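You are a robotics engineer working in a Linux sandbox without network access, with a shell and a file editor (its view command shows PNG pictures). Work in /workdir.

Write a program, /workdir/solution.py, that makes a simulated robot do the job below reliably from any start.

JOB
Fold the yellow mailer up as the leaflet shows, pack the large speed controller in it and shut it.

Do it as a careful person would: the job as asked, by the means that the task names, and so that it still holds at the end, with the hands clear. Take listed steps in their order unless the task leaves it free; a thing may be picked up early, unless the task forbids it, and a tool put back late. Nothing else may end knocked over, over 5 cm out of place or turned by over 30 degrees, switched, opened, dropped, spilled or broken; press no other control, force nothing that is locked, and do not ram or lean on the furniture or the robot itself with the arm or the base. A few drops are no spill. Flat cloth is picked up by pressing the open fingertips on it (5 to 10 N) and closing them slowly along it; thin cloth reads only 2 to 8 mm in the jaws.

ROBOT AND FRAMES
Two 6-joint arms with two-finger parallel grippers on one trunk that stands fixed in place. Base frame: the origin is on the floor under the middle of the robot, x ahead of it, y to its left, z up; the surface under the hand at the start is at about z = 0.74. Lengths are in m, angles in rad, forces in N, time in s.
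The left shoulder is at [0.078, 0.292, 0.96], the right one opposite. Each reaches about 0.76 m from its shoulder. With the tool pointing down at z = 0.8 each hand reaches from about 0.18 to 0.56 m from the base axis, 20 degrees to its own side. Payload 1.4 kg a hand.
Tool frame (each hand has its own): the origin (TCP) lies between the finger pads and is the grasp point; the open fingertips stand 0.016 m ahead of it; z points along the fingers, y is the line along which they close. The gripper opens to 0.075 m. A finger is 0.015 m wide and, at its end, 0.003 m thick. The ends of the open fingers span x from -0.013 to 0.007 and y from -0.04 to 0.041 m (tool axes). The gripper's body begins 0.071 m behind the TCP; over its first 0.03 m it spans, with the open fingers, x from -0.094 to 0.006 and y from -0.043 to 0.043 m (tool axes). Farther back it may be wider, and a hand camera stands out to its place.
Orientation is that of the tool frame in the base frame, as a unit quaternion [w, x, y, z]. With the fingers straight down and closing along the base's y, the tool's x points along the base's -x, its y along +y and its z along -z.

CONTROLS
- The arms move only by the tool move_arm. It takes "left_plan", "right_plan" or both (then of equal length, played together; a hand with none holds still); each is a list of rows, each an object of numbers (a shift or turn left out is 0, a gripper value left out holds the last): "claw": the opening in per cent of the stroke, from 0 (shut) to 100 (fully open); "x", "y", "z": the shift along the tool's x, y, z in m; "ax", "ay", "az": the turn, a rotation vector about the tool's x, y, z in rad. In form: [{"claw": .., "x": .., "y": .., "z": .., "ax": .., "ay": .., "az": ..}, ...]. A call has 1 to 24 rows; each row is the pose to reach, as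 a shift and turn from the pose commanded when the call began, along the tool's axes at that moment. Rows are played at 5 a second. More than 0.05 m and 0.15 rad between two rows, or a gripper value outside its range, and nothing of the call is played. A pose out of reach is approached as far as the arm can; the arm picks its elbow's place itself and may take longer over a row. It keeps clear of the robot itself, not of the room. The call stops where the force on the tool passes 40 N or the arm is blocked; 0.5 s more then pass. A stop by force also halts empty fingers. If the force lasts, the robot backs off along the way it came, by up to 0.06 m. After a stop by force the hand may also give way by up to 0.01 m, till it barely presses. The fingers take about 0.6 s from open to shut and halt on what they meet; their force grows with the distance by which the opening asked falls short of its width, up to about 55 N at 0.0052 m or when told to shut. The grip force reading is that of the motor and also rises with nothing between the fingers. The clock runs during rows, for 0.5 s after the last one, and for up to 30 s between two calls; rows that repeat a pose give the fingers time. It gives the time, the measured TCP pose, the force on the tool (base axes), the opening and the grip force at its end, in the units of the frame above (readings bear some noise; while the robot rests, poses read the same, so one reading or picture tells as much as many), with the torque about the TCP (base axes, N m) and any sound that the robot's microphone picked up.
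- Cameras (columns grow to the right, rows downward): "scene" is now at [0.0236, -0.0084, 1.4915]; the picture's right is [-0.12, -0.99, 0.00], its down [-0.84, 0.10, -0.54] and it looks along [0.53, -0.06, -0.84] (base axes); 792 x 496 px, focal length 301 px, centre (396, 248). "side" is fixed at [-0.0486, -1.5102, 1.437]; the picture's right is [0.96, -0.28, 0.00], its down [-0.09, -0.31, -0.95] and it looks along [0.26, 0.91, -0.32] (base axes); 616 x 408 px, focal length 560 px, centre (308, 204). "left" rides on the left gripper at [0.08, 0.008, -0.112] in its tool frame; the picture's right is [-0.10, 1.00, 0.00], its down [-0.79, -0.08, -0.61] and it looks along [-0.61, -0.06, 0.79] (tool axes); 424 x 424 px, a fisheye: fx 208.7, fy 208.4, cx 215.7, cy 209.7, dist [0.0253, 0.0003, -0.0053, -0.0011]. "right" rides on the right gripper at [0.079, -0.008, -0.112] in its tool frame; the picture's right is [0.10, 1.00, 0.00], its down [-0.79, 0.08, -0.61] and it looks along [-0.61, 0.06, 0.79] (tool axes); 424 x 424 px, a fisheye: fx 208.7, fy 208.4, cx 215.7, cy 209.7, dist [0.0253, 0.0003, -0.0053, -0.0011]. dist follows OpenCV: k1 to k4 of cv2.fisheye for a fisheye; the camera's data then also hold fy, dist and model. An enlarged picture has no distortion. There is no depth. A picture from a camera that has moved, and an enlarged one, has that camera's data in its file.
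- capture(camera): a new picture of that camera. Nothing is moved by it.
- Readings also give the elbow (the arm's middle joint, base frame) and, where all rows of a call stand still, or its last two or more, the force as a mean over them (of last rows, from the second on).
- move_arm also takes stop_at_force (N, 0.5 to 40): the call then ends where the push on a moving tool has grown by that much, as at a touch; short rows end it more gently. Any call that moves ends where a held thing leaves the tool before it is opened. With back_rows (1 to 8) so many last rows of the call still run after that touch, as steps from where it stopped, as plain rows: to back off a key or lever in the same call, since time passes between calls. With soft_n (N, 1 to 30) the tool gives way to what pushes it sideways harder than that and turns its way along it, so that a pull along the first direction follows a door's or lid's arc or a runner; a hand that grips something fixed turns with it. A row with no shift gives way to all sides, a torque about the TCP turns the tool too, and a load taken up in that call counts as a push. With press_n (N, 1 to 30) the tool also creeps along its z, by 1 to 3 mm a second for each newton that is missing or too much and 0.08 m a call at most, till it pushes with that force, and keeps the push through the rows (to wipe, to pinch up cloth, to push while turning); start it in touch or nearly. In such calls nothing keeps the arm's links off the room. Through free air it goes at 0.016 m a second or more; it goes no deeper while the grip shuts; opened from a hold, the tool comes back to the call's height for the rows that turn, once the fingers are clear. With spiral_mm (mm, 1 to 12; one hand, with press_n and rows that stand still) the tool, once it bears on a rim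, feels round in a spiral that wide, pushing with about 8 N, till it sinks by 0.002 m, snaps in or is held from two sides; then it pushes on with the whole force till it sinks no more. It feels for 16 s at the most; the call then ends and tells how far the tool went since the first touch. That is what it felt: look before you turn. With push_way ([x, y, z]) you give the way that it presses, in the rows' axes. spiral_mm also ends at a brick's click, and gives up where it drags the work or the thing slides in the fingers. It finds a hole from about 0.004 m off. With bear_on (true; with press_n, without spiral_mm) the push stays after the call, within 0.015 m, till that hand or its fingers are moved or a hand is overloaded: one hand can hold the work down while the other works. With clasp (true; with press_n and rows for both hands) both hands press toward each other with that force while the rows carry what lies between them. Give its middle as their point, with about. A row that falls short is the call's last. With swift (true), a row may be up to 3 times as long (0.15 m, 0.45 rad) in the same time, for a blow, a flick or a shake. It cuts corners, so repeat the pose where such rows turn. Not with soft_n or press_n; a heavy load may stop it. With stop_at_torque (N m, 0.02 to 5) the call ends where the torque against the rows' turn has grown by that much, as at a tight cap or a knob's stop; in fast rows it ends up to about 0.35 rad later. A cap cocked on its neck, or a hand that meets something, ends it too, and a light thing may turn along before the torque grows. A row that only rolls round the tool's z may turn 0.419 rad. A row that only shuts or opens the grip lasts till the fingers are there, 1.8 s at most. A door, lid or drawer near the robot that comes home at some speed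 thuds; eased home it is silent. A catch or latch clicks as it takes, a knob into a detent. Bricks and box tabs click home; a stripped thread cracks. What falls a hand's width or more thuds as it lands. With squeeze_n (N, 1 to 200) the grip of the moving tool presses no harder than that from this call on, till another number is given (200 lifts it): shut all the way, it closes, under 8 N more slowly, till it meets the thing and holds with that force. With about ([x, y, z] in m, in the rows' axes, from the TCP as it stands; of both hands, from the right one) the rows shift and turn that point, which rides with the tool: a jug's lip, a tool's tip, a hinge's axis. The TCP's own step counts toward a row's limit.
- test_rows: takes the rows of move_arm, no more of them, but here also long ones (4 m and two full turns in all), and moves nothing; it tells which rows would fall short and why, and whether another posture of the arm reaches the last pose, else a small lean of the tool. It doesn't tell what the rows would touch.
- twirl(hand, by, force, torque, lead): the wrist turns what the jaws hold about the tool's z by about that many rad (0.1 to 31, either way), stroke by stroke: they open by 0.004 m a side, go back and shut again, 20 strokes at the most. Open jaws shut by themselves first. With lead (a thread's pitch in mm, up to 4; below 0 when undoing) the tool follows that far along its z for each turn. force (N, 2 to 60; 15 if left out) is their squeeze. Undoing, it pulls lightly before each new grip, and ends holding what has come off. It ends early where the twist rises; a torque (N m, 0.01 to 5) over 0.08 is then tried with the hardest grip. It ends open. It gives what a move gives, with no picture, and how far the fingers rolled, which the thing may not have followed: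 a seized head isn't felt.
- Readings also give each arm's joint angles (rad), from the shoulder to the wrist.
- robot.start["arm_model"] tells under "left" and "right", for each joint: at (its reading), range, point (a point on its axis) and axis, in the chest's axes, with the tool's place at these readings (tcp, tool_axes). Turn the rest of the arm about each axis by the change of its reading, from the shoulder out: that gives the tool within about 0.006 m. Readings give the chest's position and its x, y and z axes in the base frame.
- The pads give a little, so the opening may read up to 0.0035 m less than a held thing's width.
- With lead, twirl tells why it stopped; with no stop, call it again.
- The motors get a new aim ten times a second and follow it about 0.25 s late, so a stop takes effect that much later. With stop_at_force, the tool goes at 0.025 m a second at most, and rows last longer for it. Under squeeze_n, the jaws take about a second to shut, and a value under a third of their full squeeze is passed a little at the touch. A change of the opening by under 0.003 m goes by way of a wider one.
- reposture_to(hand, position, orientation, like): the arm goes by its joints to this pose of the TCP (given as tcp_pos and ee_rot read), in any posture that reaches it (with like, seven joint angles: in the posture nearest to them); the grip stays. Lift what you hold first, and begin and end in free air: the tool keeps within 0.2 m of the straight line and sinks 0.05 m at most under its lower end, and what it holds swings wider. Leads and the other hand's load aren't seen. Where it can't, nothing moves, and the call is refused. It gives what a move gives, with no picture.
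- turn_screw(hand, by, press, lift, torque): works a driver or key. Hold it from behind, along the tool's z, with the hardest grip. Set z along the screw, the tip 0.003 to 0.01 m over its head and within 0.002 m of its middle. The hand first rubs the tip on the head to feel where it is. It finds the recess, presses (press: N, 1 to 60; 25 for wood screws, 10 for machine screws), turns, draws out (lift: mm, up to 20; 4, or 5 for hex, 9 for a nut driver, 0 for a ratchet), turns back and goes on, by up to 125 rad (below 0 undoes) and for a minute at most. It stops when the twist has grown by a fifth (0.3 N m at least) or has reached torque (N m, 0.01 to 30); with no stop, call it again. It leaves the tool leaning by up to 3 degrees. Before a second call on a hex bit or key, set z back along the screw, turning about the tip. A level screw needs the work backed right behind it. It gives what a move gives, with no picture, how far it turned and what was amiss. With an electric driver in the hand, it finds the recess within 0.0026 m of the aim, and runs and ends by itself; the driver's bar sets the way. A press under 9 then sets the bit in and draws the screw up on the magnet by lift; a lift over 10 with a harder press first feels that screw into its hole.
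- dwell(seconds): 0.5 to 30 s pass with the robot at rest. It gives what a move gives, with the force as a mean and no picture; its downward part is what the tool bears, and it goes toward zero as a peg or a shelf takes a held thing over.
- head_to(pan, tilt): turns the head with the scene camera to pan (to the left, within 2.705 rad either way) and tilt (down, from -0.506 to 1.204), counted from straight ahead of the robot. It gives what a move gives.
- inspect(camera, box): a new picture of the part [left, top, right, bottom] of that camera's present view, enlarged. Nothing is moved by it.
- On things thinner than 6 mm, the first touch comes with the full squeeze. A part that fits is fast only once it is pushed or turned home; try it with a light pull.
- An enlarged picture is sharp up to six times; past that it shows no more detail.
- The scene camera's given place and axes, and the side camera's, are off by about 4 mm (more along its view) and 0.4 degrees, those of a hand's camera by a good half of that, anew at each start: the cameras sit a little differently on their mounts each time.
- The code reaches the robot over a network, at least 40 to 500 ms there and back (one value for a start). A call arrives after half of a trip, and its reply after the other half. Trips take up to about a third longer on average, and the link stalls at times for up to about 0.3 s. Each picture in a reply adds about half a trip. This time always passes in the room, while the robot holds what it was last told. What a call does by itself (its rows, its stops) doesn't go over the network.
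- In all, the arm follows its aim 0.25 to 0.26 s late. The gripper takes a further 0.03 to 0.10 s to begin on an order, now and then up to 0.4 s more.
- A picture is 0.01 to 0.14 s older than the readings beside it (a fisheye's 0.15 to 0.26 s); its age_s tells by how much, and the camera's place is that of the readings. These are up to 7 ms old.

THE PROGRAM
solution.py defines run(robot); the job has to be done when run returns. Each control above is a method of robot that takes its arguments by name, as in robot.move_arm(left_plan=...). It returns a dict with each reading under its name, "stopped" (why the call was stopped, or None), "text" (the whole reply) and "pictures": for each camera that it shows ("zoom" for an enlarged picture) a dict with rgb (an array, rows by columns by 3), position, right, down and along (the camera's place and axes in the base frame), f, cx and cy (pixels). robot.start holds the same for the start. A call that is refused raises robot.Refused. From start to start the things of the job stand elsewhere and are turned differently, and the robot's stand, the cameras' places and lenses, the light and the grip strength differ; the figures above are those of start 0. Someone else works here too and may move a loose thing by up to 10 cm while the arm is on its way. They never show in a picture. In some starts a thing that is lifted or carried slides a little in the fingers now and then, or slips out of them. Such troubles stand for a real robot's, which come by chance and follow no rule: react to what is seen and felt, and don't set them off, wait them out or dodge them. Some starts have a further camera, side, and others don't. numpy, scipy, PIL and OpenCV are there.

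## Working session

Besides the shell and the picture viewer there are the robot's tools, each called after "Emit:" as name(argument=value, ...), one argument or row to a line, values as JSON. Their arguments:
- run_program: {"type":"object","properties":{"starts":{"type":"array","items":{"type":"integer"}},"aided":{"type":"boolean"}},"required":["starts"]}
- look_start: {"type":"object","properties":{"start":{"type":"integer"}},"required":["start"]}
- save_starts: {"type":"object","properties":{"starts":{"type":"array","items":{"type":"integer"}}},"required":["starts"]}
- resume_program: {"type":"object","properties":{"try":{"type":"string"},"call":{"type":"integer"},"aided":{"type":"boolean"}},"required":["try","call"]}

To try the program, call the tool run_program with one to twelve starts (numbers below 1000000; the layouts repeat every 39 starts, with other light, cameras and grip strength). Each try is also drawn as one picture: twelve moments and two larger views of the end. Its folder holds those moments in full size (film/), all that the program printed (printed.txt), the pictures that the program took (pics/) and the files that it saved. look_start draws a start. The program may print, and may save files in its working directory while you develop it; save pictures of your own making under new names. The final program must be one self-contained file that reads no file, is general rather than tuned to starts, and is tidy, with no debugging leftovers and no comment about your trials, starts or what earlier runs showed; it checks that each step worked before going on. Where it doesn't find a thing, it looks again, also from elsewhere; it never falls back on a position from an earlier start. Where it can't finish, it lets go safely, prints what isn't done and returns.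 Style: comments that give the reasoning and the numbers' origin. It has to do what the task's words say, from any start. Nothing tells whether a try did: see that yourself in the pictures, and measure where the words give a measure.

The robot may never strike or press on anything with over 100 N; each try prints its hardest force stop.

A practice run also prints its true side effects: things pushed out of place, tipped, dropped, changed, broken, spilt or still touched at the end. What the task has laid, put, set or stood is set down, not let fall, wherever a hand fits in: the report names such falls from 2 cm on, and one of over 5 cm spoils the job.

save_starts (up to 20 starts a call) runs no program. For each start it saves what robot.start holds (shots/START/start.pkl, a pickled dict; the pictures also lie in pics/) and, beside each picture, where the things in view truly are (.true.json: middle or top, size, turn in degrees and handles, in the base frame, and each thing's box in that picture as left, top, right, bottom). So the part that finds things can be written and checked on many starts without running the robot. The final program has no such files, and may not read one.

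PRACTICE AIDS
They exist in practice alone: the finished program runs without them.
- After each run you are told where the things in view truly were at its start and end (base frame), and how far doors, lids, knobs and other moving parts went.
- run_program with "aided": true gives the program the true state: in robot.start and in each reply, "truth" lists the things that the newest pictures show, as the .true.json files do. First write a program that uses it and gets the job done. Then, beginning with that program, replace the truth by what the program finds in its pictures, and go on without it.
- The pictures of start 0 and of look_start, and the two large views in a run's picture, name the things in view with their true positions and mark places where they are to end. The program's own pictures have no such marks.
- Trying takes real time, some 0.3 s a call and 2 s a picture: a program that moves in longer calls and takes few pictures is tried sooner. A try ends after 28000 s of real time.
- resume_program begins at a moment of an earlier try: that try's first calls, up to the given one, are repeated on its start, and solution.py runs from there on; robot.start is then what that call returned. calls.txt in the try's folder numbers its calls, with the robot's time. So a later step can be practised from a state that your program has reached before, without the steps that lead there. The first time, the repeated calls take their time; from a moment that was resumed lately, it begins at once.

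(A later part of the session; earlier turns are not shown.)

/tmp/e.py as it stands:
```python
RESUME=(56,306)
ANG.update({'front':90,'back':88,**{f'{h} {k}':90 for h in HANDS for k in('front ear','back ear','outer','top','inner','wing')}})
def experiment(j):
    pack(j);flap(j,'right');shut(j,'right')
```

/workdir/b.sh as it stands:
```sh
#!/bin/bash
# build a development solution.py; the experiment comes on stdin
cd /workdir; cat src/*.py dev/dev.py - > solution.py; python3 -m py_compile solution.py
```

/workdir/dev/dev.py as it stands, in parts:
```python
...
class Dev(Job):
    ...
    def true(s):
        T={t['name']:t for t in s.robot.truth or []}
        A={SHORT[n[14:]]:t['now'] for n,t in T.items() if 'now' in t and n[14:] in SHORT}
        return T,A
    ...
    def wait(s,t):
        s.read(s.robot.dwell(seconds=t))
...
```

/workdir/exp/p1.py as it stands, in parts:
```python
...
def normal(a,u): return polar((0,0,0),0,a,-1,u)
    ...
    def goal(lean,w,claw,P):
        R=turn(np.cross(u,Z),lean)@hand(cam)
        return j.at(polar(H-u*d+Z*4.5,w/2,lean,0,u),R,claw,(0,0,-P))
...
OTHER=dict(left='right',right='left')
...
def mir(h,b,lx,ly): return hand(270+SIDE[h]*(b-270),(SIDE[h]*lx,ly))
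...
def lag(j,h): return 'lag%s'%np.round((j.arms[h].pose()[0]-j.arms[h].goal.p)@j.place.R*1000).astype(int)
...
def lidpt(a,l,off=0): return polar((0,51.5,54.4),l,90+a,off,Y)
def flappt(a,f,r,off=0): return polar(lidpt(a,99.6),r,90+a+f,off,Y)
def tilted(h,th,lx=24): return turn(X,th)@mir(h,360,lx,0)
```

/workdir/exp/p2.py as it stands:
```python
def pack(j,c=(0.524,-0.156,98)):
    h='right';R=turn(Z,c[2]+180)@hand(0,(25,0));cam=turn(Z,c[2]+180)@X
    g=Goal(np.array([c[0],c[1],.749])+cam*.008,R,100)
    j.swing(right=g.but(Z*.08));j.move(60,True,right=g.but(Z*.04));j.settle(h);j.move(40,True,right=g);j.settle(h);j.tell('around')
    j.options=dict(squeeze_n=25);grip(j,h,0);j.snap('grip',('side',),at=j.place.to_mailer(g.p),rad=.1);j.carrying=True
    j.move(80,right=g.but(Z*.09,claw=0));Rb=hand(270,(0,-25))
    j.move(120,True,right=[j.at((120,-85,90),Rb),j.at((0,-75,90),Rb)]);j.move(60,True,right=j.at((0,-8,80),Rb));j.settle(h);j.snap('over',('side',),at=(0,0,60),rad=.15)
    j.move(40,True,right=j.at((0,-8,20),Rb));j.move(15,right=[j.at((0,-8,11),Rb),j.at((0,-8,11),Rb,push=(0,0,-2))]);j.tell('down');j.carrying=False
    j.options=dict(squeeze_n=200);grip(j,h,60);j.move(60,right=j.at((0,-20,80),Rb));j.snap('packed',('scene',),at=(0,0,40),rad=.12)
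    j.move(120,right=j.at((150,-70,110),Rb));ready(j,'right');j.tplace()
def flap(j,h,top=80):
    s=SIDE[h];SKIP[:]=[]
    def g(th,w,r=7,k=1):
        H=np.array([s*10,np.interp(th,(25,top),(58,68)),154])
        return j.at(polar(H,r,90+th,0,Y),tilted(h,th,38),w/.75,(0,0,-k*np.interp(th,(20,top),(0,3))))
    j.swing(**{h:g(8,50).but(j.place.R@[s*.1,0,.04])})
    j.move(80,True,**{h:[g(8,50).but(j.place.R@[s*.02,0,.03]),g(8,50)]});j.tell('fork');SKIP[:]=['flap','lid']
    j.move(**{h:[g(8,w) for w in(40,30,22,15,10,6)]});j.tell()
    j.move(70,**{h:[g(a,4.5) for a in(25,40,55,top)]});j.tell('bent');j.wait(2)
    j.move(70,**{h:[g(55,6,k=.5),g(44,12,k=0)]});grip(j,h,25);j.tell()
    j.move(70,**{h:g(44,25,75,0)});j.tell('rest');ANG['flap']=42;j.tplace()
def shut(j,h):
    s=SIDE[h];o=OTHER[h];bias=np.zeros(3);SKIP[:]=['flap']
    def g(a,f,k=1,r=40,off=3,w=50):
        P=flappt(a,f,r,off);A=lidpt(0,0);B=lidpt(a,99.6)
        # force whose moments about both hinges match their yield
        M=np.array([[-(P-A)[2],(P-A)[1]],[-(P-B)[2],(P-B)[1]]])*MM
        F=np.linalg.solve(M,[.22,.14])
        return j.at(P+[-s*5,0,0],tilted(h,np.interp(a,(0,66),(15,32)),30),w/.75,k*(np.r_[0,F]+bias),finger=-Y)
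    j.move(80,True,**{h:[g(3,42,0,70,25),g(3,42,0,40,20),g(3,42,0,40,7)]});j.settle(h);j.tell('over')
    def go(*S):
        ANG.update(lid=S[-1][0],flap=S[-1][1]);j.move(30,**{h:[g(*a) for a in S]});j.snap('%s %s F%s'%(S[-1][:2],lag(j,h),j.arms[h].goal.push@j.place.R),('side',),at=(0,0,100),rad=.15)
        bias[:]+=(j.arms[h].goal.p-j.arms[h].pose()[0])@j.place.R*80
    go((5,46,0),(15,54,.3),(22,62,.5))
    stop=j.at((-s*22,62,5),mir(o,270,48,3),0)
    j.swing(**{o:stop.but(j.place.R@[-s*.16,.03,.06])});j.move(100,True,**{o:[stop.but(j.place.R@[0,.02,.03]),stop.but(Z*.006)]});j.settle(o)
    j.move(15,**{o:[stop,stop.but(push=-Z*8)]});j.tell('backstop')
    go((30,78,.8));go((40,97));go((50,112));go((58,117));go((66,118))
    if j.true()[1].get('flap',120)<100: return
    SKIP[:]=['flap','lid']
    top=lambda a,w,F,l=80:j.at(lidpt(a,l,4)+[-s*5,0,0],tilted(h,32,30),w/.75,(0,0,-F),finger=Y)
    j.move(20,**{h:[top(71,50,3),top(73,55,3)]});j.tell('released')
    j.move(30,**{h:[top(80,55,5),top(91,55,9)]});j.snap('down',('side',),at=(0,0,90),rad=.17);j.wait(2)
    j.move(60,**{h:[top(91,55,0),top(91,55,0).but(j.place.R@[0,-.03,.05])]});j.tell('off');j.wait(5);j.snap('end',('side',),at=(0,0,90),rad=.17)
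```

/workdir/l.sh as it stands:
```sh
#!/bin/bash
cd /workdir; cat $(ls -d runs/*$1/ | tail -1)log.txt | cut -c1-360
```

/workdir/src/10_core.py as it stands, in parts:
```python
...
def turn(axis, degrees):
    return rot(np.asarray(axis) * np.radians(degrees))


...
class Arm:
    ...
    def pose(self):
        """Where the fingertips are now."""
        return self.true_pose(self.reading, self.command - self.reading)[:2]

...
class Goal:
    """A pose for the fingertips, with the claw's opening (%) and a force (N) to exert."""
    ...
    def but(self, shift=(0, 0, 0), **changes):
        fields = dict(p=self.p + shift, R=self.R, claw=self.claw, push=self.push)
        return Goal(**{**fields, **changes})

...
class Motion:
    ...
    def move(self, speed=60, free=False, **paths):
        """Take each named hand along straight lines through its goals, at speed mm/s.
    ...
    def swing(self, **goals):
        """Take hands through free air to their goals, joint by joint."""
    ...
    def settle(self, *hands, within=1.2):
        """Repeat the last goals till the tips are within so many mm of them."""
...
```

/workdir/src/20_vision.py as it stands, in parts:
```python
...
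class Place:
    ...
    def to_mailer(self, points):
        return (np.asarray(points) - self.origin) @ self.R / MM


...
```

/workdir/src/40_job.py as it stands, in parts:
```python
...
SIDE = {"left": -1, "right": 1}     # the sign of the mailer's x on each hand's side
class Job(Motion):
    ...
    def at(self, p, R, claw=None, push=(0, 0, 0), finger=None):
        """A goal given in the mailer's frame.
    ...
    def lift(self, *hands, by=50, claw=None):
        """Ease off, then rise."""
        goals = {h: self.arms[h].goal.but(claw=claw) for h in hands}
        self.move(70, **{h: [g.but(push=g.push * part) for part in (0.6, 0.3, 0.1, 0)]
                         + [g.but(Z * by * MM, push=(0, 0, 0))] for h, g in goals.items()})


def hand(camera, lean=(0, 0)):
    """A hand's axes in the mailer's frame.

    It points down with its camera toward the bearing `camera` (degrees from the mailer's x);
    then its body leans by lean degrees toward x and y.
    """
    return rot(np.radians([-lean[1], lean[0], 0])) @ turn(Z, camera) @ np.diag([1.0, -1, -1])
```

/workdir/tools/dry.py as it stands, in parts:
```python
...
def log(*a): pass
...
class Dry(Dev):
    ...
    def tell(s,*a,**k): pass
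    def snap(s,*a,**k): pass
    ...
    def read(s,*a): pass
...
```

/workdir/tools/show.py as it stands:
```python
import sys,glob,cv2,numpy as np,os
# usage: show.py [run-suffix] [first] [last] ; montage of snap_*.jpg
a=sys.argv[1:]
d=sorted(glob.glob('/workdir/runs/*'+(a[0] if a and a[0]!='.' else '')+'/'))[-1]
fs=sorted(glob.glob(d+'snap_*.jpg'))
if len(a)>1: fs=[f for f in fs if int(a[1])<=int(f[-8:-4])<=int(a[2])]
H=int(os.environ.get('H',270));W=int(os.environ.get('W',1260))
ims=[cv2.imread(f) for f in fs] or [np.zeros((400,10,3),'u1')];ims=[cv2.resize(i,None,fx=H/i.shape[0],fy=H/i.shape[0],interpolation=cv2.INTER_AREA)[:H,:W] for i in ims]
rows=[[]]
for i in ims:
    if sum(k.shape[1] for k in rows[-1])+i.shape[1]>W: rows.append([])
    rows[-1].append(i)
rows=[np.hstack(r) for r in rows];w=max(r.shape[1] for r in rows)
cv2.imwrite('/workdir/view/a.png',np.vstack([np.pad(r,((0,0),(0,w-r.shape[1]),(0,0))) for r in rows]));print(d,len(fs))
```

View /workdir/view/a.png

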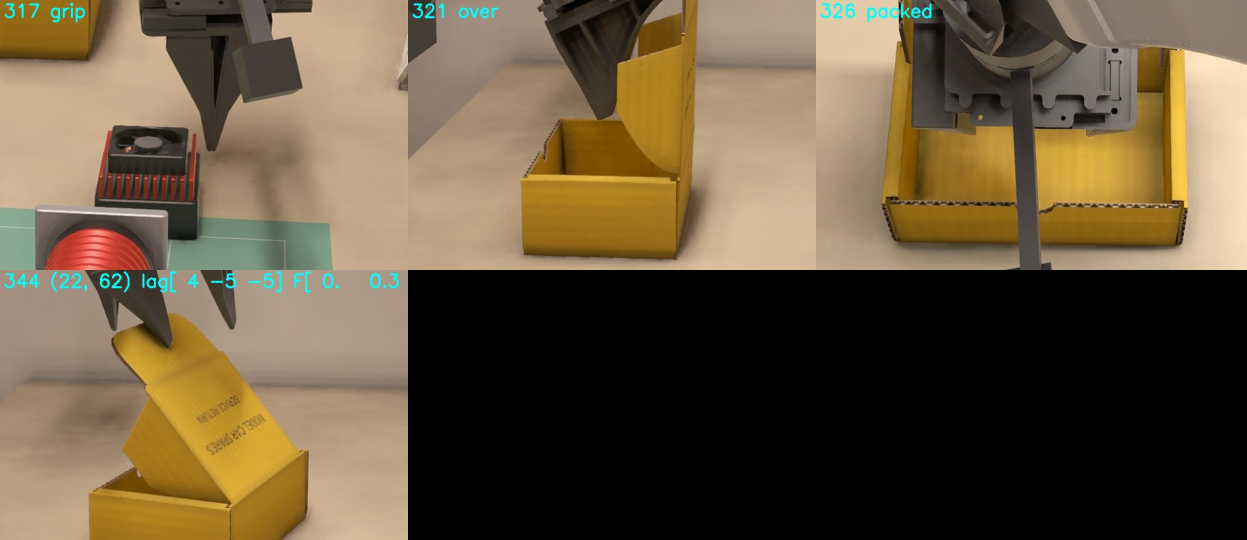

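```bash
cd /workdir && python3 - <<'PYEOF'
s=open('exp/p2.py').read()
a=s.index("def pack(");b=s.index("    j.options=dict(squeeze_n=25)")
s=s[:a]+'''def pack(j,c=(0.524,-0.156,98)):
    h='right'
    def G(c):
        return Goal(np.array([c[0],c[1],.749])+turn(Z,c[2]+180)@X*.008,turn(Z,c[2]+180)@hand(0,(25,0)),100)
    j.swing(right=G(c).but(Z*.08));j.robot.capture(camera='right');t=j.true()[0].get('large speed controller');log(t)
    g=G((*t['centre'][:2],t['yaw']) if t else c)
    j.move(80,True,right=[g.but(Z*.08),g.but(Z*.04)]);j.settle(h);j.move(40,True,right=g);j.settle(h);j.tell('around')
'''+s[b:]
a=s.index("    stop=j.at(");b=s.index("    go((30,78,.8))")
s=s[:a]+s[b:]
s=s.replace("def flap(j,h",'''def backstop(j,o):
    s=SIDE[o];stop=j.at((s*8,62,5),mir(o,270,50,1),0)
    j.swing(**{o:stop.but(j.place.R@[s*.17,.02,.06])});j.move(100,True,**{o:[stop.but(j.place.R@[s*.02,.02,.02]),stop.but(Z*.006)]});j.settle(o)
    j.move(15,**{o:[stop,stop.but(push=-Z*6),stop.but(push=-Z*12)]});j.tell('backstop')
def flap(j,h''').replace("H=np.array([s*10,","H=np.array([-s*15,").replace("[-s*5,0,0]","[-s*15,0,0]")
s=s.replace("(0,0,-k*np.interp(th,(20,top),(0,3)))","k*np.interp(th,(8,40),(0,1))*np.array([0,1.5,-1.5])").replace("j.tell('bent')","j.snap('bent',('side',),at=(0,0,100),rad=.15)")
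open('exp/p2.py','w').write(s)
PYEOF
sed -i "s/pack(j);flap/pack(j);backstop(j,'left');flap/" /tmp/e.py; cat exp/p1.py exp/p2.py /tmp/e.py | ./b.sh; python3 tools/dry.py
```

```text
BAD keep 284 deck 161 table 24 lim 0.54  (1.1, 'lid', [6, -40, -103], 'l') j.swing(**{o:stop.but(j.place.R@[s*.17,.02,.06])});j.move(10
BAD keep 287 deck 161 table 18 lim 0.63  (1.3, 'lid', [6, -40, -103], 'l') j.move(15,**{o:[stop,stop.but(push=-Z*6),stop.but(push=-Z*12
dry done
```

Emit:
resume_program(
  try="056_start28",
  call=306,
  aided=true,
)

```text
start 28: the program ran to its end; ended at 838 s after 58 calls; force stops 0; side effects: return box lid is still touched; picture: runs/062_start28/film.png
truly, at the start (base frame, m): yellow mailer middle [0.406, 0.127, 0.741], turned -70.0 degrees; large speed controller middle [0.524, -0.156, 0.758], turned 98.0 degrees; yellow mailer inside top [0.41, 0.128, 0.743], turned -70.0 degrees; blue plug middle [0.372, -0.531, 0.746], turned -180.0 degrees; orange plug middle [0.317, -0.531, 0.746], turned -180.0 degrees; blue lead middle [0.375, -0.415, 0.743]; orange lead middle [0.32, -0.415, 0.743]; red plug middle [0.262, -0.529, 0.746], turned -180.0 degrees; red lead middle [0.265, -0.415, 0.743]; yellow mailer left front ear middle [0.299, 0.197, 0.741], turned to -0.0 degrees (shut 90.0, open 0.0); yellow mailer left outer wall middle [0.369, 0.23, 0.741], turned to -0.0 degrees (shut 90.0, open 0.0); yellow mailer front wall middle [0.333, 0.1, 0.741], turned to 0.0 degrees (shut 90.0, open 0.0); blue plug middle [0.372, -0.298, 0.746], turned 0.0 degrees; yellow mailer left wall top middle [0.359, 0.258, 0.741], turned to -0.0 degrees (shut 90.0, open 0.0); orange plug middle [0.317, -0.298, 0.746], turned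 0.0 degrees; yellow mailer left inner wall middle [0.349, 0.285, 0.741], turned to -0.0 degrees (shut 90.0, open 0.0)
truly, at the end (base frame, m): yellow mailer middle [0.404, 0.047, 0.741], turned -84.0 degrees; large speed controller middle [0.405, 0.046, 0.761], turned 8.0 degrees; yellow mailer lid middle [0.422, 0.049, 0.833], turned to 38.0 degrees (shut 90.0, open 0.0); yellow mailer back wall middle [0.454, 0.053, 0.768], turned to 91.4 degrees (shut 90.0, open 0.0); yellow mailer tuck flap middle [0.368, 0.044, 0.867], turned to 61.7 degrees (shut 90.0, open 0.0); yellow mailer left lid wing middle [0.399, 0.118, 0.821], turned to 93.1 degrees (shut 90.0, open 0.0); yellow mailer front wall middle [0.353, 0.042, 0.768], turned to 89.8 degrees (shut 90.0, open 0.0); yellow mailer left wall top middle [0.395, 0.127, 0.795], turned to 82.7 degrees (shut 90.0, open 0.0); yellow mailer left inner wall middle [0.396, 0.123, 0.77], turned to 96.5 degrees (shut 90.0, open 0.0); yellow mailer right lid wing middle [0.415, -0.023, 0.821], turned to 94.0 degrees (shut 90.0, open 0.0); yellow mailer left outer wall middle [0.395, 0.13, 0.768], turned to 89.5 degrees (shut 90.0, open 0.0); yellow mailer right wall top middle [0.412, -0.032, 0.795], turned to 82.9 degrees (shut 90.0, open 0.0); yellow mailer left front ear middle [0.366, 0.124, 0.767], turned to 89.4 degrees (shut 90.0, open 0.0); yellow mailer right inner wall middle [0.412, -0.029, 0.77], turned to 96.2 degrees (shut 90.0, open 0.0); yellow mailer right front ear middle [0.383, -0.035, 0.767], turned to 89.4 degrees (shut 90.0, open 0.0); yellow mailer right outer wall middle [0.413, -0.036, 0.768], turned to 89.5 degrees (shut 90.0, open 0.0)
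truly, parts that move: yellow mailer left front ear turns from 90 (shut) to 0 (open) degrees: -0 at the start, -0 to 89.4 on the way, 89.4 at the end; yellow mailer left outer wall turns from 90 (shut) to 0 (open) degrees: -0 at the start, -0 to 89.5 on the way, 89.5 at the end; yellow mailer front wall turns from 90 (shut) to 0 (open) degrees: 0 at the start, 0 to 89.9 on the way, 89.8 at the end; yellow mailer left wall top turns from 90 (shut) to 0 (open) degrees: -0 at the start, -0 to 82.7 on the way, 82.7 at the end; yellow mailer left inner wall turns from 90 (shut) to 0 (open) degrees: -0 at the start, -0 to 96.5 on the way, 96.5 at the end; yellow mailer right wall top turns from 90 (shut) to 0 (open) degrees: 82.9 at the start, 82.9 to 82.9 on the way, 82.9 at the end; yellow mailer right lid wing turns from 90 (shut) to 0 (open) degrees: 94 at the start, 94 to 94 on the way, 94 at the end; yellow mailer right outer wall turns from 90 (shut) to 0 (open) degrees: 89.5 at the start, 89.5 to 89.5 on the way, 89.5 at the end
```

```bash
cd /workdir && ./l.sh; python3 tools/show.py
```

```text
{'name': 'large speed controller', 'centre': [0.503, -0.226, 0.758], 'size': [0.058, 0.046, 0.037], 'yaw': 91.0, 'tilt': 0, 'foot_top_z': [0.74, 0.777]}
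315 around L[-233.9,-31.4,116.2]f[0,3,0] R[291.3,96.7,9.6]f[0,4,-1]w75 g0 m[1,1,1] 0 t0 lI=96 lO=90 lT=83 lw=93 rI=96 rO=90 rT=83 rw=94
317 snap grip R[291.8,96.6,9.7]f[0,5,0]w46 g22 m[1,1,1] 0 t0 
324 snap over R[0.8,-8.2,78.5]f[0,-1,-3]w46 g22 m[1,1,1] 0 t0 B=87 F=90 flap=1.3 lfe=89 lid=1.3
326 down R[-0.2,-10.0,11.4]f[0,1,0]w46 g22 m[1,1,1] 0 t0 rbe=89
329 snap packed R[-4.4,-17.1,85.5]f[0,2,-3]w60 g0 m[1,1,1] 0 t0 rfe=89
337 backstop L[-12.6,65.1,2.5]f[-1,-4,12] R[229.2,-27.1,123.0]f[-1,1,-1] m[1,1,1] 0 t0 
339 fork R[-15.3,59.5,163.4]f[0,1,2]w50 g0 m[1,1,1] 0 t0 
340  R[-14.8,55.3,160.6]f[2,-2,0]w6 g0 m[2,3,1] 0 t0 flap=4.3
  !! 341 ['stopped in row 7 (right hand): the held thing']
344 snap bent L[-11.0,64.0,2.7]f[0,3,12] R[-14.7,66.4,157.0]f[0,-1,4]w4 g3 m[5,3,3] 4 t1 flap=85 lbe=89 lid=-6
347  R[-14.8,62.1,159.8]f[0,1,-3]w25 g0 m[5,3,1] 4 t0 flap=46 lid=-1.3
348 rest R[-14.8,16.4,211.3]f[-3,4,0]w25 g0 m[5,3,1] 4 t0 
352 over R[-17.0,51.4,197.9]f[-4,6,1]w50 g0 m[1,1,1] 0 t0 flap=47 lid=1.4
354 snap (22, 62) lag[-2  6  9] F[ 0.   0.3 -1.8] R[-17.0,4.2,171.3]f[-4,4,2]w50 g0 m[1,1,1] 0 t0 B=92 flap=71 lid=13
356 snap (30, 78) lag[-2 -3  4] F[ 0.1  0.4 -3.2] R[-16.7,-17.0,144.3]f[-4,3,1]w50 g0 m[1,1,1] 0 t0 flap=81 lid=27
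358 snap (40, 97) lag[  8 -14 -15] F[ 0.3  1.4 -4.2] R[-6.9,-33.5,99.6]f[-1,-1,4]w50 g1 m[7,5,1] 2 t0 flap=86 lid=51
360 snap (50, 112) lag[ 9 -4 -6] F[-0.4  3.3 -2.9] R[-6.3,-21.8,86.7]f[0,-1,4]w51 g1 m[7,5,1] 2 t0 flap=109 lid=53
362 snap (58, 117) lag[ 1 17 12] F[-1.   4.2 -2.2] R[-14.3,-0.9,91.7]f[0,0,3]w50 g0 m[3,4,1] 0 t0 flap=62 lid=32
364 snap (66, 118) lag[-3 17 14] F[-1.1  3.3 -2.7] R[-17.7,-1.9,82.0]f[0,1,3]w50 g0 m[3,4,1] 0 t0 lid=38
/workdir/runs/062_start28/ 10
```

View /workdir/view/a.png

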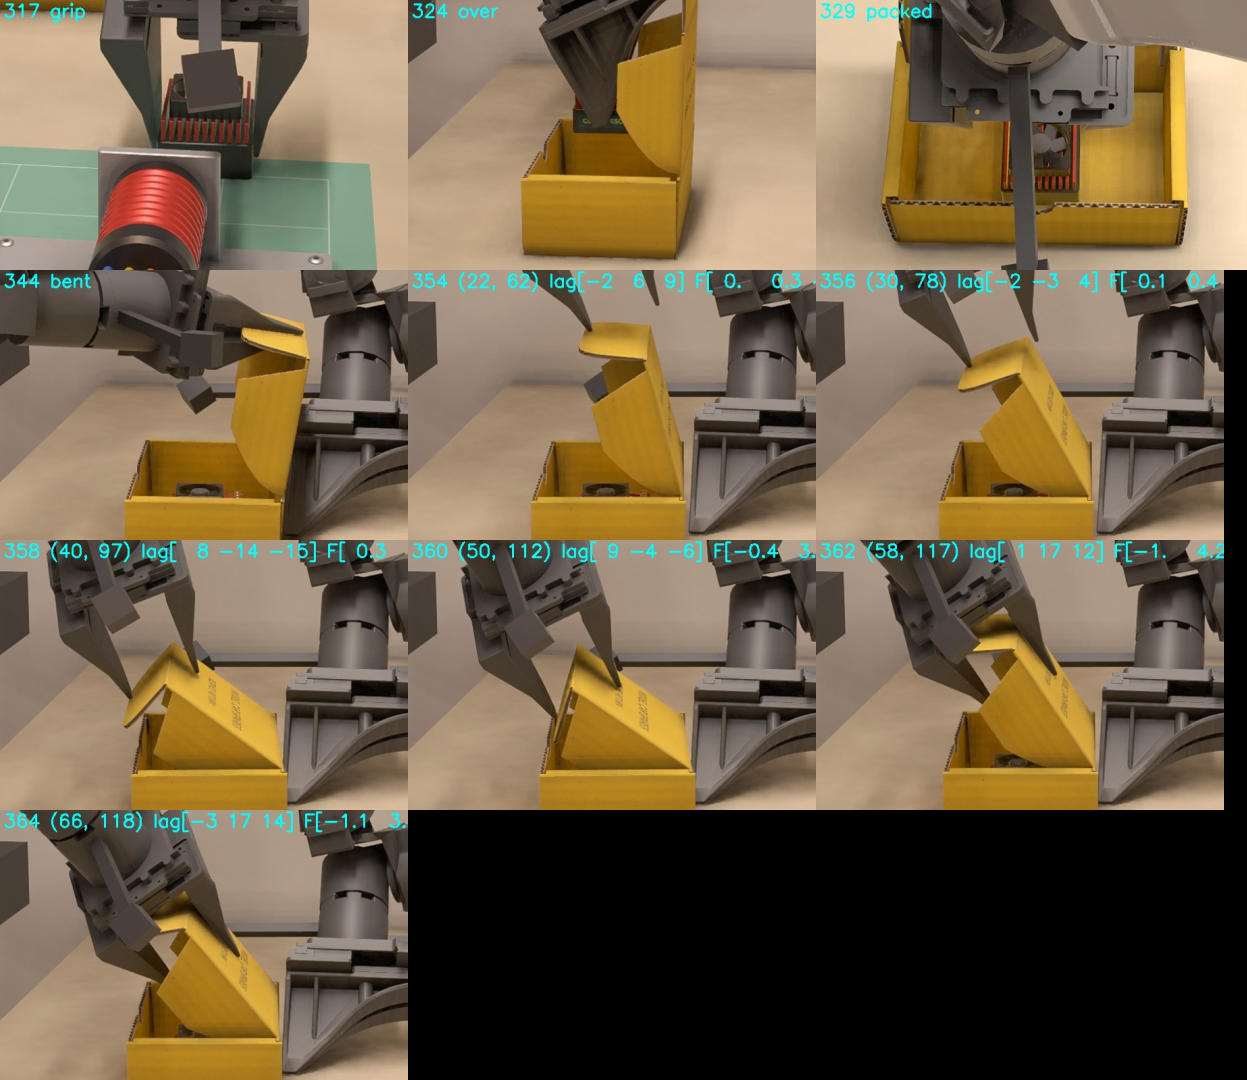

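```bash
cd /workdir && python3 - <<'PYEOF'
s=open('exp/p2.py').read()
s=s[:s.index("def shut(")]+'''def shut(j,h,th=8,lx=20):
    s=SIDE[h];o=OTHER[h];bias=np.zeros(3);SKIP[:]=['flap','lid']
    def g(a,f,F=(0,0),r=36,off=3):
        P=flappt(a,f,r,off);n=-normal(90+a,Y);d=turn(X,th)@Y
        w=np.clip((lidpt(a,0,2)-P)@n/(d@n)+np.interp(f,(70,90),(10,0)),40,75)
        return j.at(P+[-s*15,0,0],tilted(h,th,lx),w/.75,np.r_[0,F]+bias,finger=-Y)
    j.move(80,True,**{h:[g(3,44,(0,0),70,25),g(3,44,(0,0),36,20),g(3,44,(0,0),36,7)]});j.settle(h);j.tell('over')
    def go(*S):
        ANG.update(lid=S[-1][0],flap=S[-1][1]);j.move(30,**{h:[g(*a) for a in S]});lab='%s %s F%s'%(S[-1][:2],lag(j,h),j.arms[h].goal.push@j.place.R)
        j.snap(lab,('side',),at=(0,0,90),rad=.13) if S[-1][0]>45 else j.tell(lab)
        bias[:]+=(j.arms[h].goal.p-j.arms[h].pose()[0])@j.place.R*[0,60,100]
    go((4,48),(10,62,(.3,-1.5)),(16,72,(.5,-2.5)))
    go((27,84,(1,-3)));go((38,97,(1.8,-3),35));go((48,110,(2.2,-3),34));go((57,116,(2.2,-3),33));go((67,113,(2,-3),31))
    if j.true()[1].get('flap',120)<100: return
    top=lambda a,w,F,y=5:j.at(lidpt(a,(51.5-y)/np.sin(np.radians(a)),3)+[-s*15,0,0],tilted(h,th,lx),w/.75,(0,0,-F),finger=Y)
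    j.move(20,**{h:[top(69,55,4),top(70,65,4),top(70,75,4)]});j.tell('released')
    j.move(30,**{h:[top(80,75,6),top(92,75,10)]});j.snap('down',('side',),at=(0,0,70),rad=.13);j.wait(2)
    j.lift(h);j.tell('off');j.wait(5);j.snap('end',('side',),at=(0,0,70),rad=.13)
'''
open('exp/p2.py','w').write(s)
PYEOF
sed -i "s/pack(j);backstop(j,'left');flap(j,'right');/ANG['flap']=46;/; s/RESUME=.*/RESUME=(62,348)/" /tmp/e.py; cat exp/p1.py exp/p2.py /tmp/e.py | ./b.sh; python3 tools/dry.py
```

```text
dry done
```

Emit:
resume_program(
  try="062_start28",
  call=348,
  aided=true,
)

```text
start 28: the program ran to its end; ended at 837 s after 13 calls; force stops 0; side effects: return box lid is still touched; return box flap is still touched; picture: runs/063_start28/film.png
truly, at the start (base frame, m): yellow mailer middle [0.406, 0.127, 0.741], turned -70.0 degrees; large speed controller middle [0.524, -0.156, 0.758], turned 98.0 degrees; yellow mailer inside top [0.41, 0.128, 0.743], turned -70.0 degrees; blue plug middle [0.372, -0.531, 0.746], turned -180.0 degrees; orange plug middle [0.317, -0.531, 0.746], turned -180.0 degrees; blue lead middle [0.375, -0.415, 0.743]; orange lead middle [0.32, -0.415, 0.743]; red plug middle [0.262, -0.529, 0.746], turned -180.0 degrees; red lead middle [0.265, -0.415, 0.743]; yellow mailer left front ear middle [0.299, 0.197, 0.741], turned to -0.0 degrees (shut 90.0, open 0.0); yellow mailer left outer wall middle [0.369, 0.23, 0.741], turned to -0.0 degrees (shut 90.0, open 0.0); yellow mailer front wall middle [0.333, 0.1, 0.741], turned to 0.0 degrees (shut 90.0, open 0.0); blue plug middle [0.372, -0.298, 0.746], turned 0.0 degrees; yellow mailer left wall top middle [0.359, 0.258, 0.741], turned to -0.0 degrees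 (shut 90.0, open 0.0); orange plug middle [0.317, -0.298, 0.746], turned 0.0 degrees; yellow mailer left inner wall middle [0.349, 0.285, 0.741], turned to -0.0 degrees (shut 90.0, open 0.0)
truly, at the end (base frame, m): yellow mailer middle [0.385, 0.044, 0.741], turned -82.0 degrees; large speed controller middle [0.398, 0.045, 0.761], turned 14.0 degrees; yellow mailer inside top [0.389, 0.044, 0.743], turned -82.0 degrees; yellow mailer lid middle [0.419, 0.048, 0.842], turned to 16.9 degrees (shut 90.0, open 0.0); yellow mailer back wall middle [0.435, 0.051, 0.768], turned to 91.5 degrees (shut 90.0, open 0.0); yellow mailer tuck flap middle [0.381, 0.043, 0.885], turned to 80.7 degrees (shut 90.0, open 0.0); yellow mailer left lid wing middle [0.391, 0.116, 0.837], turned to 93.0 degrees (shut 90.0, open 0.0); yellow mailer right lid wing middle [0.41, -0.024, 0.837], turned to 93.9 degrees (shut 90.0, open 0.0); yellow mailer left wall top middle [0.374, 0.123, 0.795], turned to 83.0 degrees (shut 90.0, open 0.0); yellow mailer front wall middle [0.334, 0.037, 0.768], turned to 89.8 degrees (shut 90.0, open 0.0); yellow mailer right wall top middle [0.396, -0.036, 0.795], turned to 83.0 degrees (shut 90.0, open 0.0); yellow mailer left inner wall middle [0.374, 0.119, 0.77], turned to 96.2 degrees (shut 90.0, open 0.0); yellow mailer left outer wall middle [0.373, 0.126, 0.768], turned to 89.5 degrees (shut 90.0, open 0.0); yellow mailer right inner wall middle [0.395, -0.032, 0.77], turned to 96.2 degrees (shut 90.0, open 0.0); yellow mailer left front ear middle [0.345, 0.119, 0.767], turned to 89.4 degrees (shut 90.0, open 0.0); yellow mailer right outer wall middle [0.396, -0.039, 0.768], turned to 89.5 degrees (shut 90.0, open 0.0)
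truly, parts that move: yellow mailer left front ear turns from 90 (shut) to 0 (open) degrees: -0 at the start, -0 to 89.4 on the way, 89.4 at the end; yellow mailer left outer wall turns from 90 (shut) to 0 (open) degrees: -0 at the start, -0 to 89.5 on the way, 89.5 at the end; yellow mailer front wall turns from 90 (shut) to 0 (open) degrees: 0 at the start, 0 to 89.9 on the way, 89.8 at the end; yellow mailer left wall top turns from 90 (shut) to 0 (open) degrees: -0 at the start, -0 to 83 on the way, 83 at the end; yellow mailer left inner wall turns from 90 (shut) to 0 (open) degrees: -0 at the start, -0 to 96.5 on the way, 96.2 at the end; yellow mailer right wall top turns from 90 (shut) to 0 (open) degrees: 82.9 at the start, 82.9 to 83 on the way, 83 at the end; yellow mailer right lid wing turns from 90 (shut) to 0 (open) degrees: 94 at the start, 93.9 to 94 on the way, 93.9 at the end; yellow mailer right outer wall turns from 90 (shut) to 0 (open) degrees: 89.5 at the start, 89.5 to 89.5 on the way, 89.5 at the end
```

```bash
cd /workdir && ./l.sh; H=220 W=1020 python3 tools/show.py
```

```text
352 over L[-10.9,63.4,2.5]f[0,1,12] R[-18.1,47.6,193.2]f[-5,7,3]w40 g0 m[2,3,1] 0 t0 B=87 F=90 flap=53 lI=96 lO=90 lT=83 lid=-1.0 lw=93 rI=96 rO=90 rT=83 rw=94
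353 (16, 72) lag[2 8 2] F[-0.   0.5 -2.5] R[-13.2,18.5,159.6]f[-4,6,2]w44 g1 m[2,3,1] 0 t0 flap=49 lid=6
354 (27, 84) lag[ 0 16 16] F[ 0.   0.5 -3.2] R[-15.2,8.6,152.5]f[-3,4,5]w42 g0 m[2,1,1] 0 t0 B=92 flap=47 lid=9
355 (38, 97) lag[-3 35 40] F[ 0.   0.4 -4.9] R[-18.2,19.5,153.1]f[1,1,16]w43 g2 m[2,1,1] 0 t0 lid=3.8
357 snap (48, 110) lag[-5 45 57] F[-0.  -1.3 -8.8] R[-19.5,29.1,150.6]f[4,0,22]w46 g4 m[2,1,2] 0 t0 lbe=90 lfe=89 lid=-4.3
359 snap (57, 116) lag[ 3 13  2] F[  0.   -4.  -14.5] R[-11.9,-1.0,82.1]f[-2,3,13]w52 g11 m[3,-12,1] 1 t0 flap=70 lid=17
361 snap (67, 113) lag[5 4 9] F[ -0.   -5.  -14.8] R[-10.0,-8.2,76.0]f[0,0,20]w62 g3 m[4,-15,1] 2 t0 flap=81
/workdir/runs/063_start28/ 3
```

View /workdir/view/a.png

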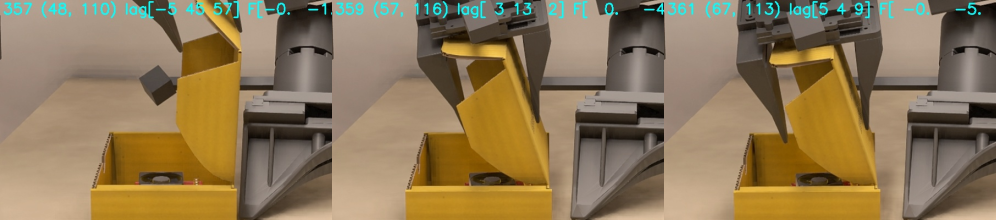

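```bash
cd /workdir && python3 - <<'PYEOF'
s=open('exp/p2.py').read()
s=s.replace("r=36,off=3):","r=30,off=3):").replace("np.interp(f,(70,90),(10,0)),40,75)","np.interp(a,(15,38),(25,0)),35,75)")
s=s.replace("[g(3,44,(0,0),70,25),g(3,44,(0,0),36,20),g(3,44,(0,0),36,7)]","[g(-2,44,(0,0),70,25),g(-2,44,(0,0),30,22),g(-2,44,(0,0),30,9)]")
s=s.replace("go((4,48),(10,62,(.3,-1.5)),(16,72,(.5,-2.5)))","go((-1,48),(6,62,(-.5,-1.5)),(15,74,(0,-3)))").replace("(1.8,-3),35","(1.8,-3)").replace("(2.2,-3),34","(2.2,-3)").replace("(2.2,-3),33","(2.2,-3)").replace("(2,-3),31","(2,-3)")
open('exp/p2.py','w').write(s)
PYEOF
cat exp/p1.py exp/p2.py /tmp/e.py | ./b.sh; python3 tools/dry.py
```

```text
the right hand cannot reach [0.453, 0.07, 0.967] j.move(80,True,**{h:[g(-2,44,(0,0),70,25),g(-2,44,(0,0),30,22),g(-2,44,(0,0),30,9)]});j.settle(h);j.tell('over')
```

Emit:
resume_program(
  try="062_start28",
  call=348,
  aided=true,
)

```text
start 28: the program ran to its end; ended at 816 s after 0 calls; force stops 0; side effects: none; picture: runs/064_start28/film.png
truly, at the start (base frame, m): yellow mailer middle [0.406, 0.127, 0.741], turned -70.0 degrees; large speed controller middle [0.524, -0.156, 0.758], turned 98.0 degrees; yellow mailer inside top [0.41, 0.128, 0.743], turned -70.0 degrees; blue plug middle [0.372, -0.531, 0.746], turned -180.0 degrees; orange plug middle [0.317, -0.531, 0.746], turned -180.0 degrees; blue lead middle [0.375, -0.415, 0.743]; orange lead middle [0.32, -0.415, 0.743]; red plug middle [0.262, -0.529, 0.746], turned -180.0 degrees; red lead middle [0.265, -0.415, 0.743]; yellow mailer left front ear middle [0.299, 0.197, 0.741], turned to -0.0 degrees (shut 90.0, open 0.0); yellow mailer left outer wall middle [0.369, 0.23, 0.741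], turned to -0.0 degrees (shut 90.0, open 0.0); yellow mailer front wall middle [0.333, 0.1, 0.741], turned to 0.0 degrees (shut 90.0, open 0.0); blue plug middle [0.372, -0.298, 0.746], turned 0.0 degrees; yellow mailer left wall top middle [0.359, 0.258, 0.741], turned to -0.0 degrees (shut 90.0, open 0.0); orange plug middle [0.317, -0.298, 0.746], turned 0.0 degrees; yellow mailer left inner wall middle [0.349, 0.285, 0.741], turned to -0.0 degrees (shut 90.0, open 0.0)
truly, at the end (base frame, m): yellow mailer middle [0.401, 0.049, 0.741], turned -84.0 degrees; large speed controller middle [0.402, 0.048, 0.761], turned 8.0 degrees; yellow mailer inside top [0.405, 0.05, 0.743], turned -84.0 degrees; yellow mailer back wall middle [0.453, 0.055, 0.768], turned to 87.2 degrees (shut 90.0, open 0.0); yellow mailer tuck flap middle [0.446, 0.054, 0.911], turned to 45.9 degrees (shut 90.0, open 0.0); yellow mailer left back ear middle [0.423, 0.132, 0.768], turned to 89.4 degrees (shut 90.0, open 0.0); yellow mailer left inner wall middle [0.393, 0.125, 0.77], turned to 96.5 degrees (shut 90.0, open 0.0); yellow mailer left outer wall middle [0.392, 0.132, 0.768], turned to 89.5 degrees (shut 90.0, open 0.0); yellow mailer left wall top middle [0.392, 0.129, 0.795], turned to 82.7 degrees (shut 90.0, open 0.0); yellow mailer lid middle [0.458, 0.055, 0.844], turned to -1.3 degrees (shut 90.0, open 0.0); yellow mailer left lid wing middle [0.432, 0.124, 0.846], turned to 93.1 degrees (shut 90.0, open 0.0); yellow mailer left front ear middle [0.363, 0.126, 0.767], turned to 89.4 degrees (shut 90.0, open 0.0); yellow mailer right back ear middle [0.439, -0.027, 0.768], turned to 89.4 degrees (shut 90.0, open 0.0); yellow mailer front wall middle [0.35, 0.044, 0.768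], turned to 89.9 degrees (shut 90.0, open 0.0); yellow mailer right inner wall middle [0.409, -0.027, 0.77], turned to 96.2 degrees (shut 90.0, open 0.0); yellow mailer right outer wall middle [0.41, -0.034, 0.768], turned to 89.5 degrees (shut 90.0, open 0.0)
truly, parts that move: yellow mailer left front ear turns from 90 (shut) to 0 (open) degrees: -0 at the start, -0 to 89.4 on the way, 89.4 at the end; yellow mailer left outer wall turns from 90 (shut) to 0 (open) degrees: -0 at the start, -0 to 89.5 on the way, 89.5 at the end; yellow mailer front wall turns from 90 (shut) to 0 (open) degrees: 0 at the start, 0 to 89.9 on the way, 89.9 at the end; yellow mailer left wall top turns from 90 (shut) to 0 (open) degrees: -0 at the start, -0 to 82.7 on the way, 82.7 at the end; yellow mailer left inner wall turns from 90 (shut) to 0 (open) degrees: -0 at the start, -0 to 96.5 on the way, 96.5 at the end; yellow mailer back wall turns from 90 (shut) to 0 (open) degrees: 87.2 at the start, 87.2 to 87.2 on the way, 87.2 at the end; yellow mailer tuck flap turns from 90 (shut) to 0 (open) degrees: 45.9 at the start, 45.9 to 45.9 on the way, 45.9 at the end; yellow mailer left back ear turns from 90 (shut) to 0 (open) degrees: 89.4 at the start, 89.4 to 89.4 on the way, 89.4 at the end
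```

```bash
cd /workdir && ./l.sh; H=220 W=1020 python3 tools/show.py
```

```text
EXC [('experiment', 1036), ('shut', 1021), ('move', 256)] Failed('the right hand cannot reach [0.453, 0.07, 0.967]')
/workdir/runs/064_start28/ 0
```

View /workdir/view/a.png

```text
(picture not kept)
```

```bash
cd /workdir && python3 - <<'PYEOF'
s=open('exp/p2.py').read()
s=s.replace("        P=flappt(a,f,r,off);n=","        th=np.interp(a,(0,35),(20,8));P=flappt(a,f,r,off);n=").replace("lx=20","lx=24")
open('exp/p2.py','w').write(s)
PYEOF
cat exp/p1.py exp/p2.py /tmp/e.py | ./b.sh; python3 tools/dry.py
```

```text
dry done
```

Emit:
resume_program(
  try="062_start28",
  call=348,
  aided=true,
)

```text
start 28: the program ran to its end; ended at 853 s after 20 calls; force stops 0; side effects: none; picture: runs/065_start28/film.png
truly, at the start (base frame, m): yellow mailer middle [0.406, 0.127, 0.741], turned -70.0 degrees; large speed controller middle [0.524, -0.156, 0.758], turned 98.0 degrees; yellow mailer inside top [0.41, 0.128, 0.743], turned -70.0 degrees; blue plug middle [0.372, -0.531, 0.746], turned -180.0 degrees; orange plug middle [0.317, -0.531, 0.746], turned -180.0 degrees; blue lead middle [0.375, -0.415, 0.743]; orange lead middle [0.32, -0.415, 0.743]; red plug middle [0.262, -0.529, 0.746], turned -180.0 degrees; red lead middle [0.265, -0.415, 0.743]; yellow mailer left front ear middle [0.299, 0.197, 0.741], turned to -0.0 degrees (shut 90.0, open 0.0); yellow mailer left outer wall middle [0.369, 0.23, 0.741], turned to -0.0 degrees (shut 90.0, open 0.0); yellow mailer front wall middle [0.333, 0.1, 0.741], turned to 0.0 degrees (shut 90.0, open 0.0); blue plug middle [0.372, -0.298, 0.746], turned 0.0 degrees; yellow mailer left wall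 top middle [0.359, 0.258, 0.741], turned to -0.0 degrees (shut 90.0, open 0.0); orange plug middle [0.317, -0.298, 0.746], turned 0.0 degrees; yellow mailer left inner wall middle [0.349, 0.285, 0.741], turned to -0.0 degrees (shut 90.0, open 0.0)
truly, at the end (base frame, m): yellow mailer middle [0.401, 0.048, 0.741], turned -84.0 degrees; large speed controller middle [0.402, 0.046, 0.761], turned 8.0 degrees; yellow mailer inside top [0.405, 0.048, 0.743], turned -84.0 degrees; yellow mailer tuck flap middle [0.369, 0.044, 0.87], turned to 64.5 degrees (shut 90.0, open 0.0); yellow mailer back wall middle [0.451, 0.053, 0.768], turned to 91.4 degrees (shut 90.0, open 0.0); yellow mailer lid middle [0.421, 0.05, 0.835], turned to 35.3 degrees (shut 90.0, open 0.0); yellow mailer left lid wing middle [0.398, 0.119, 0.824], turned to 93.1 degrees (shut 90.0, open 0.0); yellow mailer left inner wall middle [0.393, 0.124, 0.77], turned to 96.4 degrees (shut 90.0, open 0.0); yellow mailer left outer wall middle [0.392, 0.131, 0.768], turned to 89.5 degrees (shut 90.0, open 0.0); yellow mailer right lid wing middle [0.413, -0.022, 0.824], turned to 94.0 degrees (shut 90.0, open 0.0); yellow mailer left wall top middle [0.392, 0.127, 0.795], turned to 82.7 degrees (shut 90.0, open 0.0); yellow mailer front wall middle [0.349, 0.042, 0.768], turned to 89.8 degrees (shut 90.0, open 0.0); yellow mailer left front ear middle [0.363, 0.124, 0.767], turned to 89.4 degrees (shut 90.0, open 0.0); yellow mailer right back ear middle [0.438, -0.029, 0.766], turned to 89.5 degrees (shut 90.0, open 0.0); yellow mailer right wall top middle [0.409, -0.032, 0.795], turned to 82.9 degrees (shut 90.0, open 0.0); yellow mailer right inner wall middle [0.409, -0.028, 0.77], turned to 96.2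 degrees (shut 90.0, open 0.0)
truly, parts that move: yellow mailer left front ear turns from 90 (shut) to 0 (open) degrees: -0 at the start, -0 to 89.4 on the way, 89.4 at the end; yellow mailer left outer wall turns from 90 (shut) to 0 (open) degrees: -0 at the start, -0 to 89.5 on the way, 89.5 at the end; yellow mailer front wall turns from 90 (shut) to 0 (open) degrees: 0 at the start, 0 to 89.9 on the way, 89.8 at the end; yellow mailer left wall top turns from 90 (shut) to 0 (open) degrees: -0 at the start, -0 to 82.7 on the way, 82.7 at the end; yellow mailer left inner wall turns from 90 (shut) to 0 (open) degrees: -0 at the start, -0 to 96.5 on the way, 96.4 at the end; yellow mailer back wall turns from 90 (shut) to 0 (open) degrees: 87.2 at the start, 87.2 to 91.5 on the way, 91.4 at the end; yellow mailer tuck flap turns from 90 (shut) to 0 (open) degrees: 45.9 at the start, 45.9 to 114 on the way, 64.5 at the end; yellow mailer left back ear turns from 90 (shut) to 0 (open) degrees: 89.4 at the start, 89.4 to 89.5 on the way, 89.5 at the end
```

```bash
cd /workdir && ./l.sh; H=220 W=1020 python3 tools/show.py
```

```text
352 over L[-10.9,63.4,2.5]f[0,1,12] R[-16.5,64.6,193.6]f[-3,4,1]w42 g0 m[1,1,1] 0 t0 B=87 F=90 flap=46 lI=96 lO=90 lT=83 lbe=89 lfe=89 lid=-1.2 lw=93 rI=96 rO=90 rbe=89
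353 (15, 74) lag[-3 -4  2] F[ 0.  0. -3.] R[-18.5,18.0,163.1]f[-2,4,3]w55 g0 m[1,1,1] 0 t0 B=92 flap=75 lid=14 rw=94
354 (27, 84) lag[-4  2  8] F[ 0.   1.3 -3.2] R[-18.5,1.4,147.3]f[1,0,4]w45 g0 m[1,1,1] 0 t0 flap=85 lid=22
355 (38, 97) lag[-1 -3  0] F[-0.   1.9 -4. ] R[-16.4,-17.8,116.7]f[1,-2,6]w37 g2 m[1,4,1] -1 t0 flap=94 lid=40 rT=83
357 snap (48, 110) lag[-2 -5  1] F[ 0.   2.5 -4. ] R[-17.3,-21.6,98.5]f[-1,-3,7]w41 g3 m[1,4,1] -1 t0 flap=102 lid=50
359 snap (57, 116) lag[-1 -1  3] F[-0.   2.8 -4.2] R[-15.6,-16.9,85.1]f[-1,-4,7]w46 g2 m[2,4,1] 0 t0 flap=114 lid=56
361 snap (67, 113) lag[0 0 7] F[ 0.   2.7 -4.4] R[-15.3,-13.8,74.6]f[-1,-5,9]w60 g1 m[2,5,2] 0 t0 flap=112 lid=60
362 released R[-14.4,-22.1,75.0]f[-3,6,1]w75 g1 m[3,1,1] 0 t0 flap=96 lid=56
364 snap down R[-16.9,-17.9,69.7]f[0,-2,19]w75 g2 m[3,1,1] 0 t0 flap=100 lid=62
366 off R[-14.0,-23.5,110.2]f[0,0,-2]w75 g0 m[2,1,1] 0 t0 flap=64 lid=35
368 snap end R[-14.6,-22.9,111.7]f[-1,0,-3]w75 g0 m[2,1,1] 0 t0 
/workdir/runs/065_start28/ 5
```

View /workdir/view/a.png

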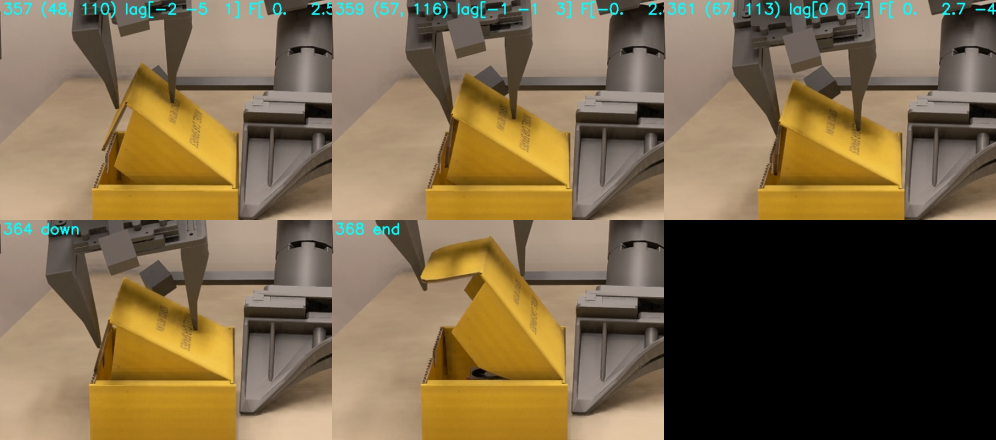

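```bash
cd /workdir && python3 - <<'PYEOF'
s=open('exp/p2.py').read()
s=s.replace("th=np.interp(a,(0,35),(20,8))","th=np.interp(a,(0,35,55,72),(20,5,8,20))")
a=s.index("go((67,113");b=s.index("j.snap('down'")
s=s[:a]+'''go((70,114,(2.2,-5.5),29))
    for F in(7,9,11):
        p,R=j.arms[h].pose();B=j.place.to_mailer(p+R[:,1]*np.sign(R[:,1]@j.place.R[:,1])*j.arms[h].width/2)-lidpt(0,0);a=np.degrees(np.arctan2(-B[1],B[2]-2));log('lid',a)
        if a>67: break
        go((72,114,(2.2,-F),29))
    top=lambda a,w,F,fy=0,l=68:j.at(lidpt(a,l,3)+[-s*15,0,0],tilted(h,np.interp(a,(72,88),(18,2)),lx),w/.75,(0,fy,-F),finger=Y)
    j.move(20,**{h:[top(72,52,7,1.5),top(74,60,7,.5),top(76,75,7)]});j.snap('released',('side',),at=(0,0,70),rad=.13)
    j.move(30,**{h:[top(82,75,8,l=62),top(92,75,10,l=60)]});'''+s[b:]
s=s.replace("if S[-1][0]>45","if S[-1][0]>65")
open('exp/p2.py','w').write(s)
PYEOF
cat exp/p1.py exp/p2.py /tmp/e.py | ./b.sh; python3 tools/dry.py
```

```text
dry done
```

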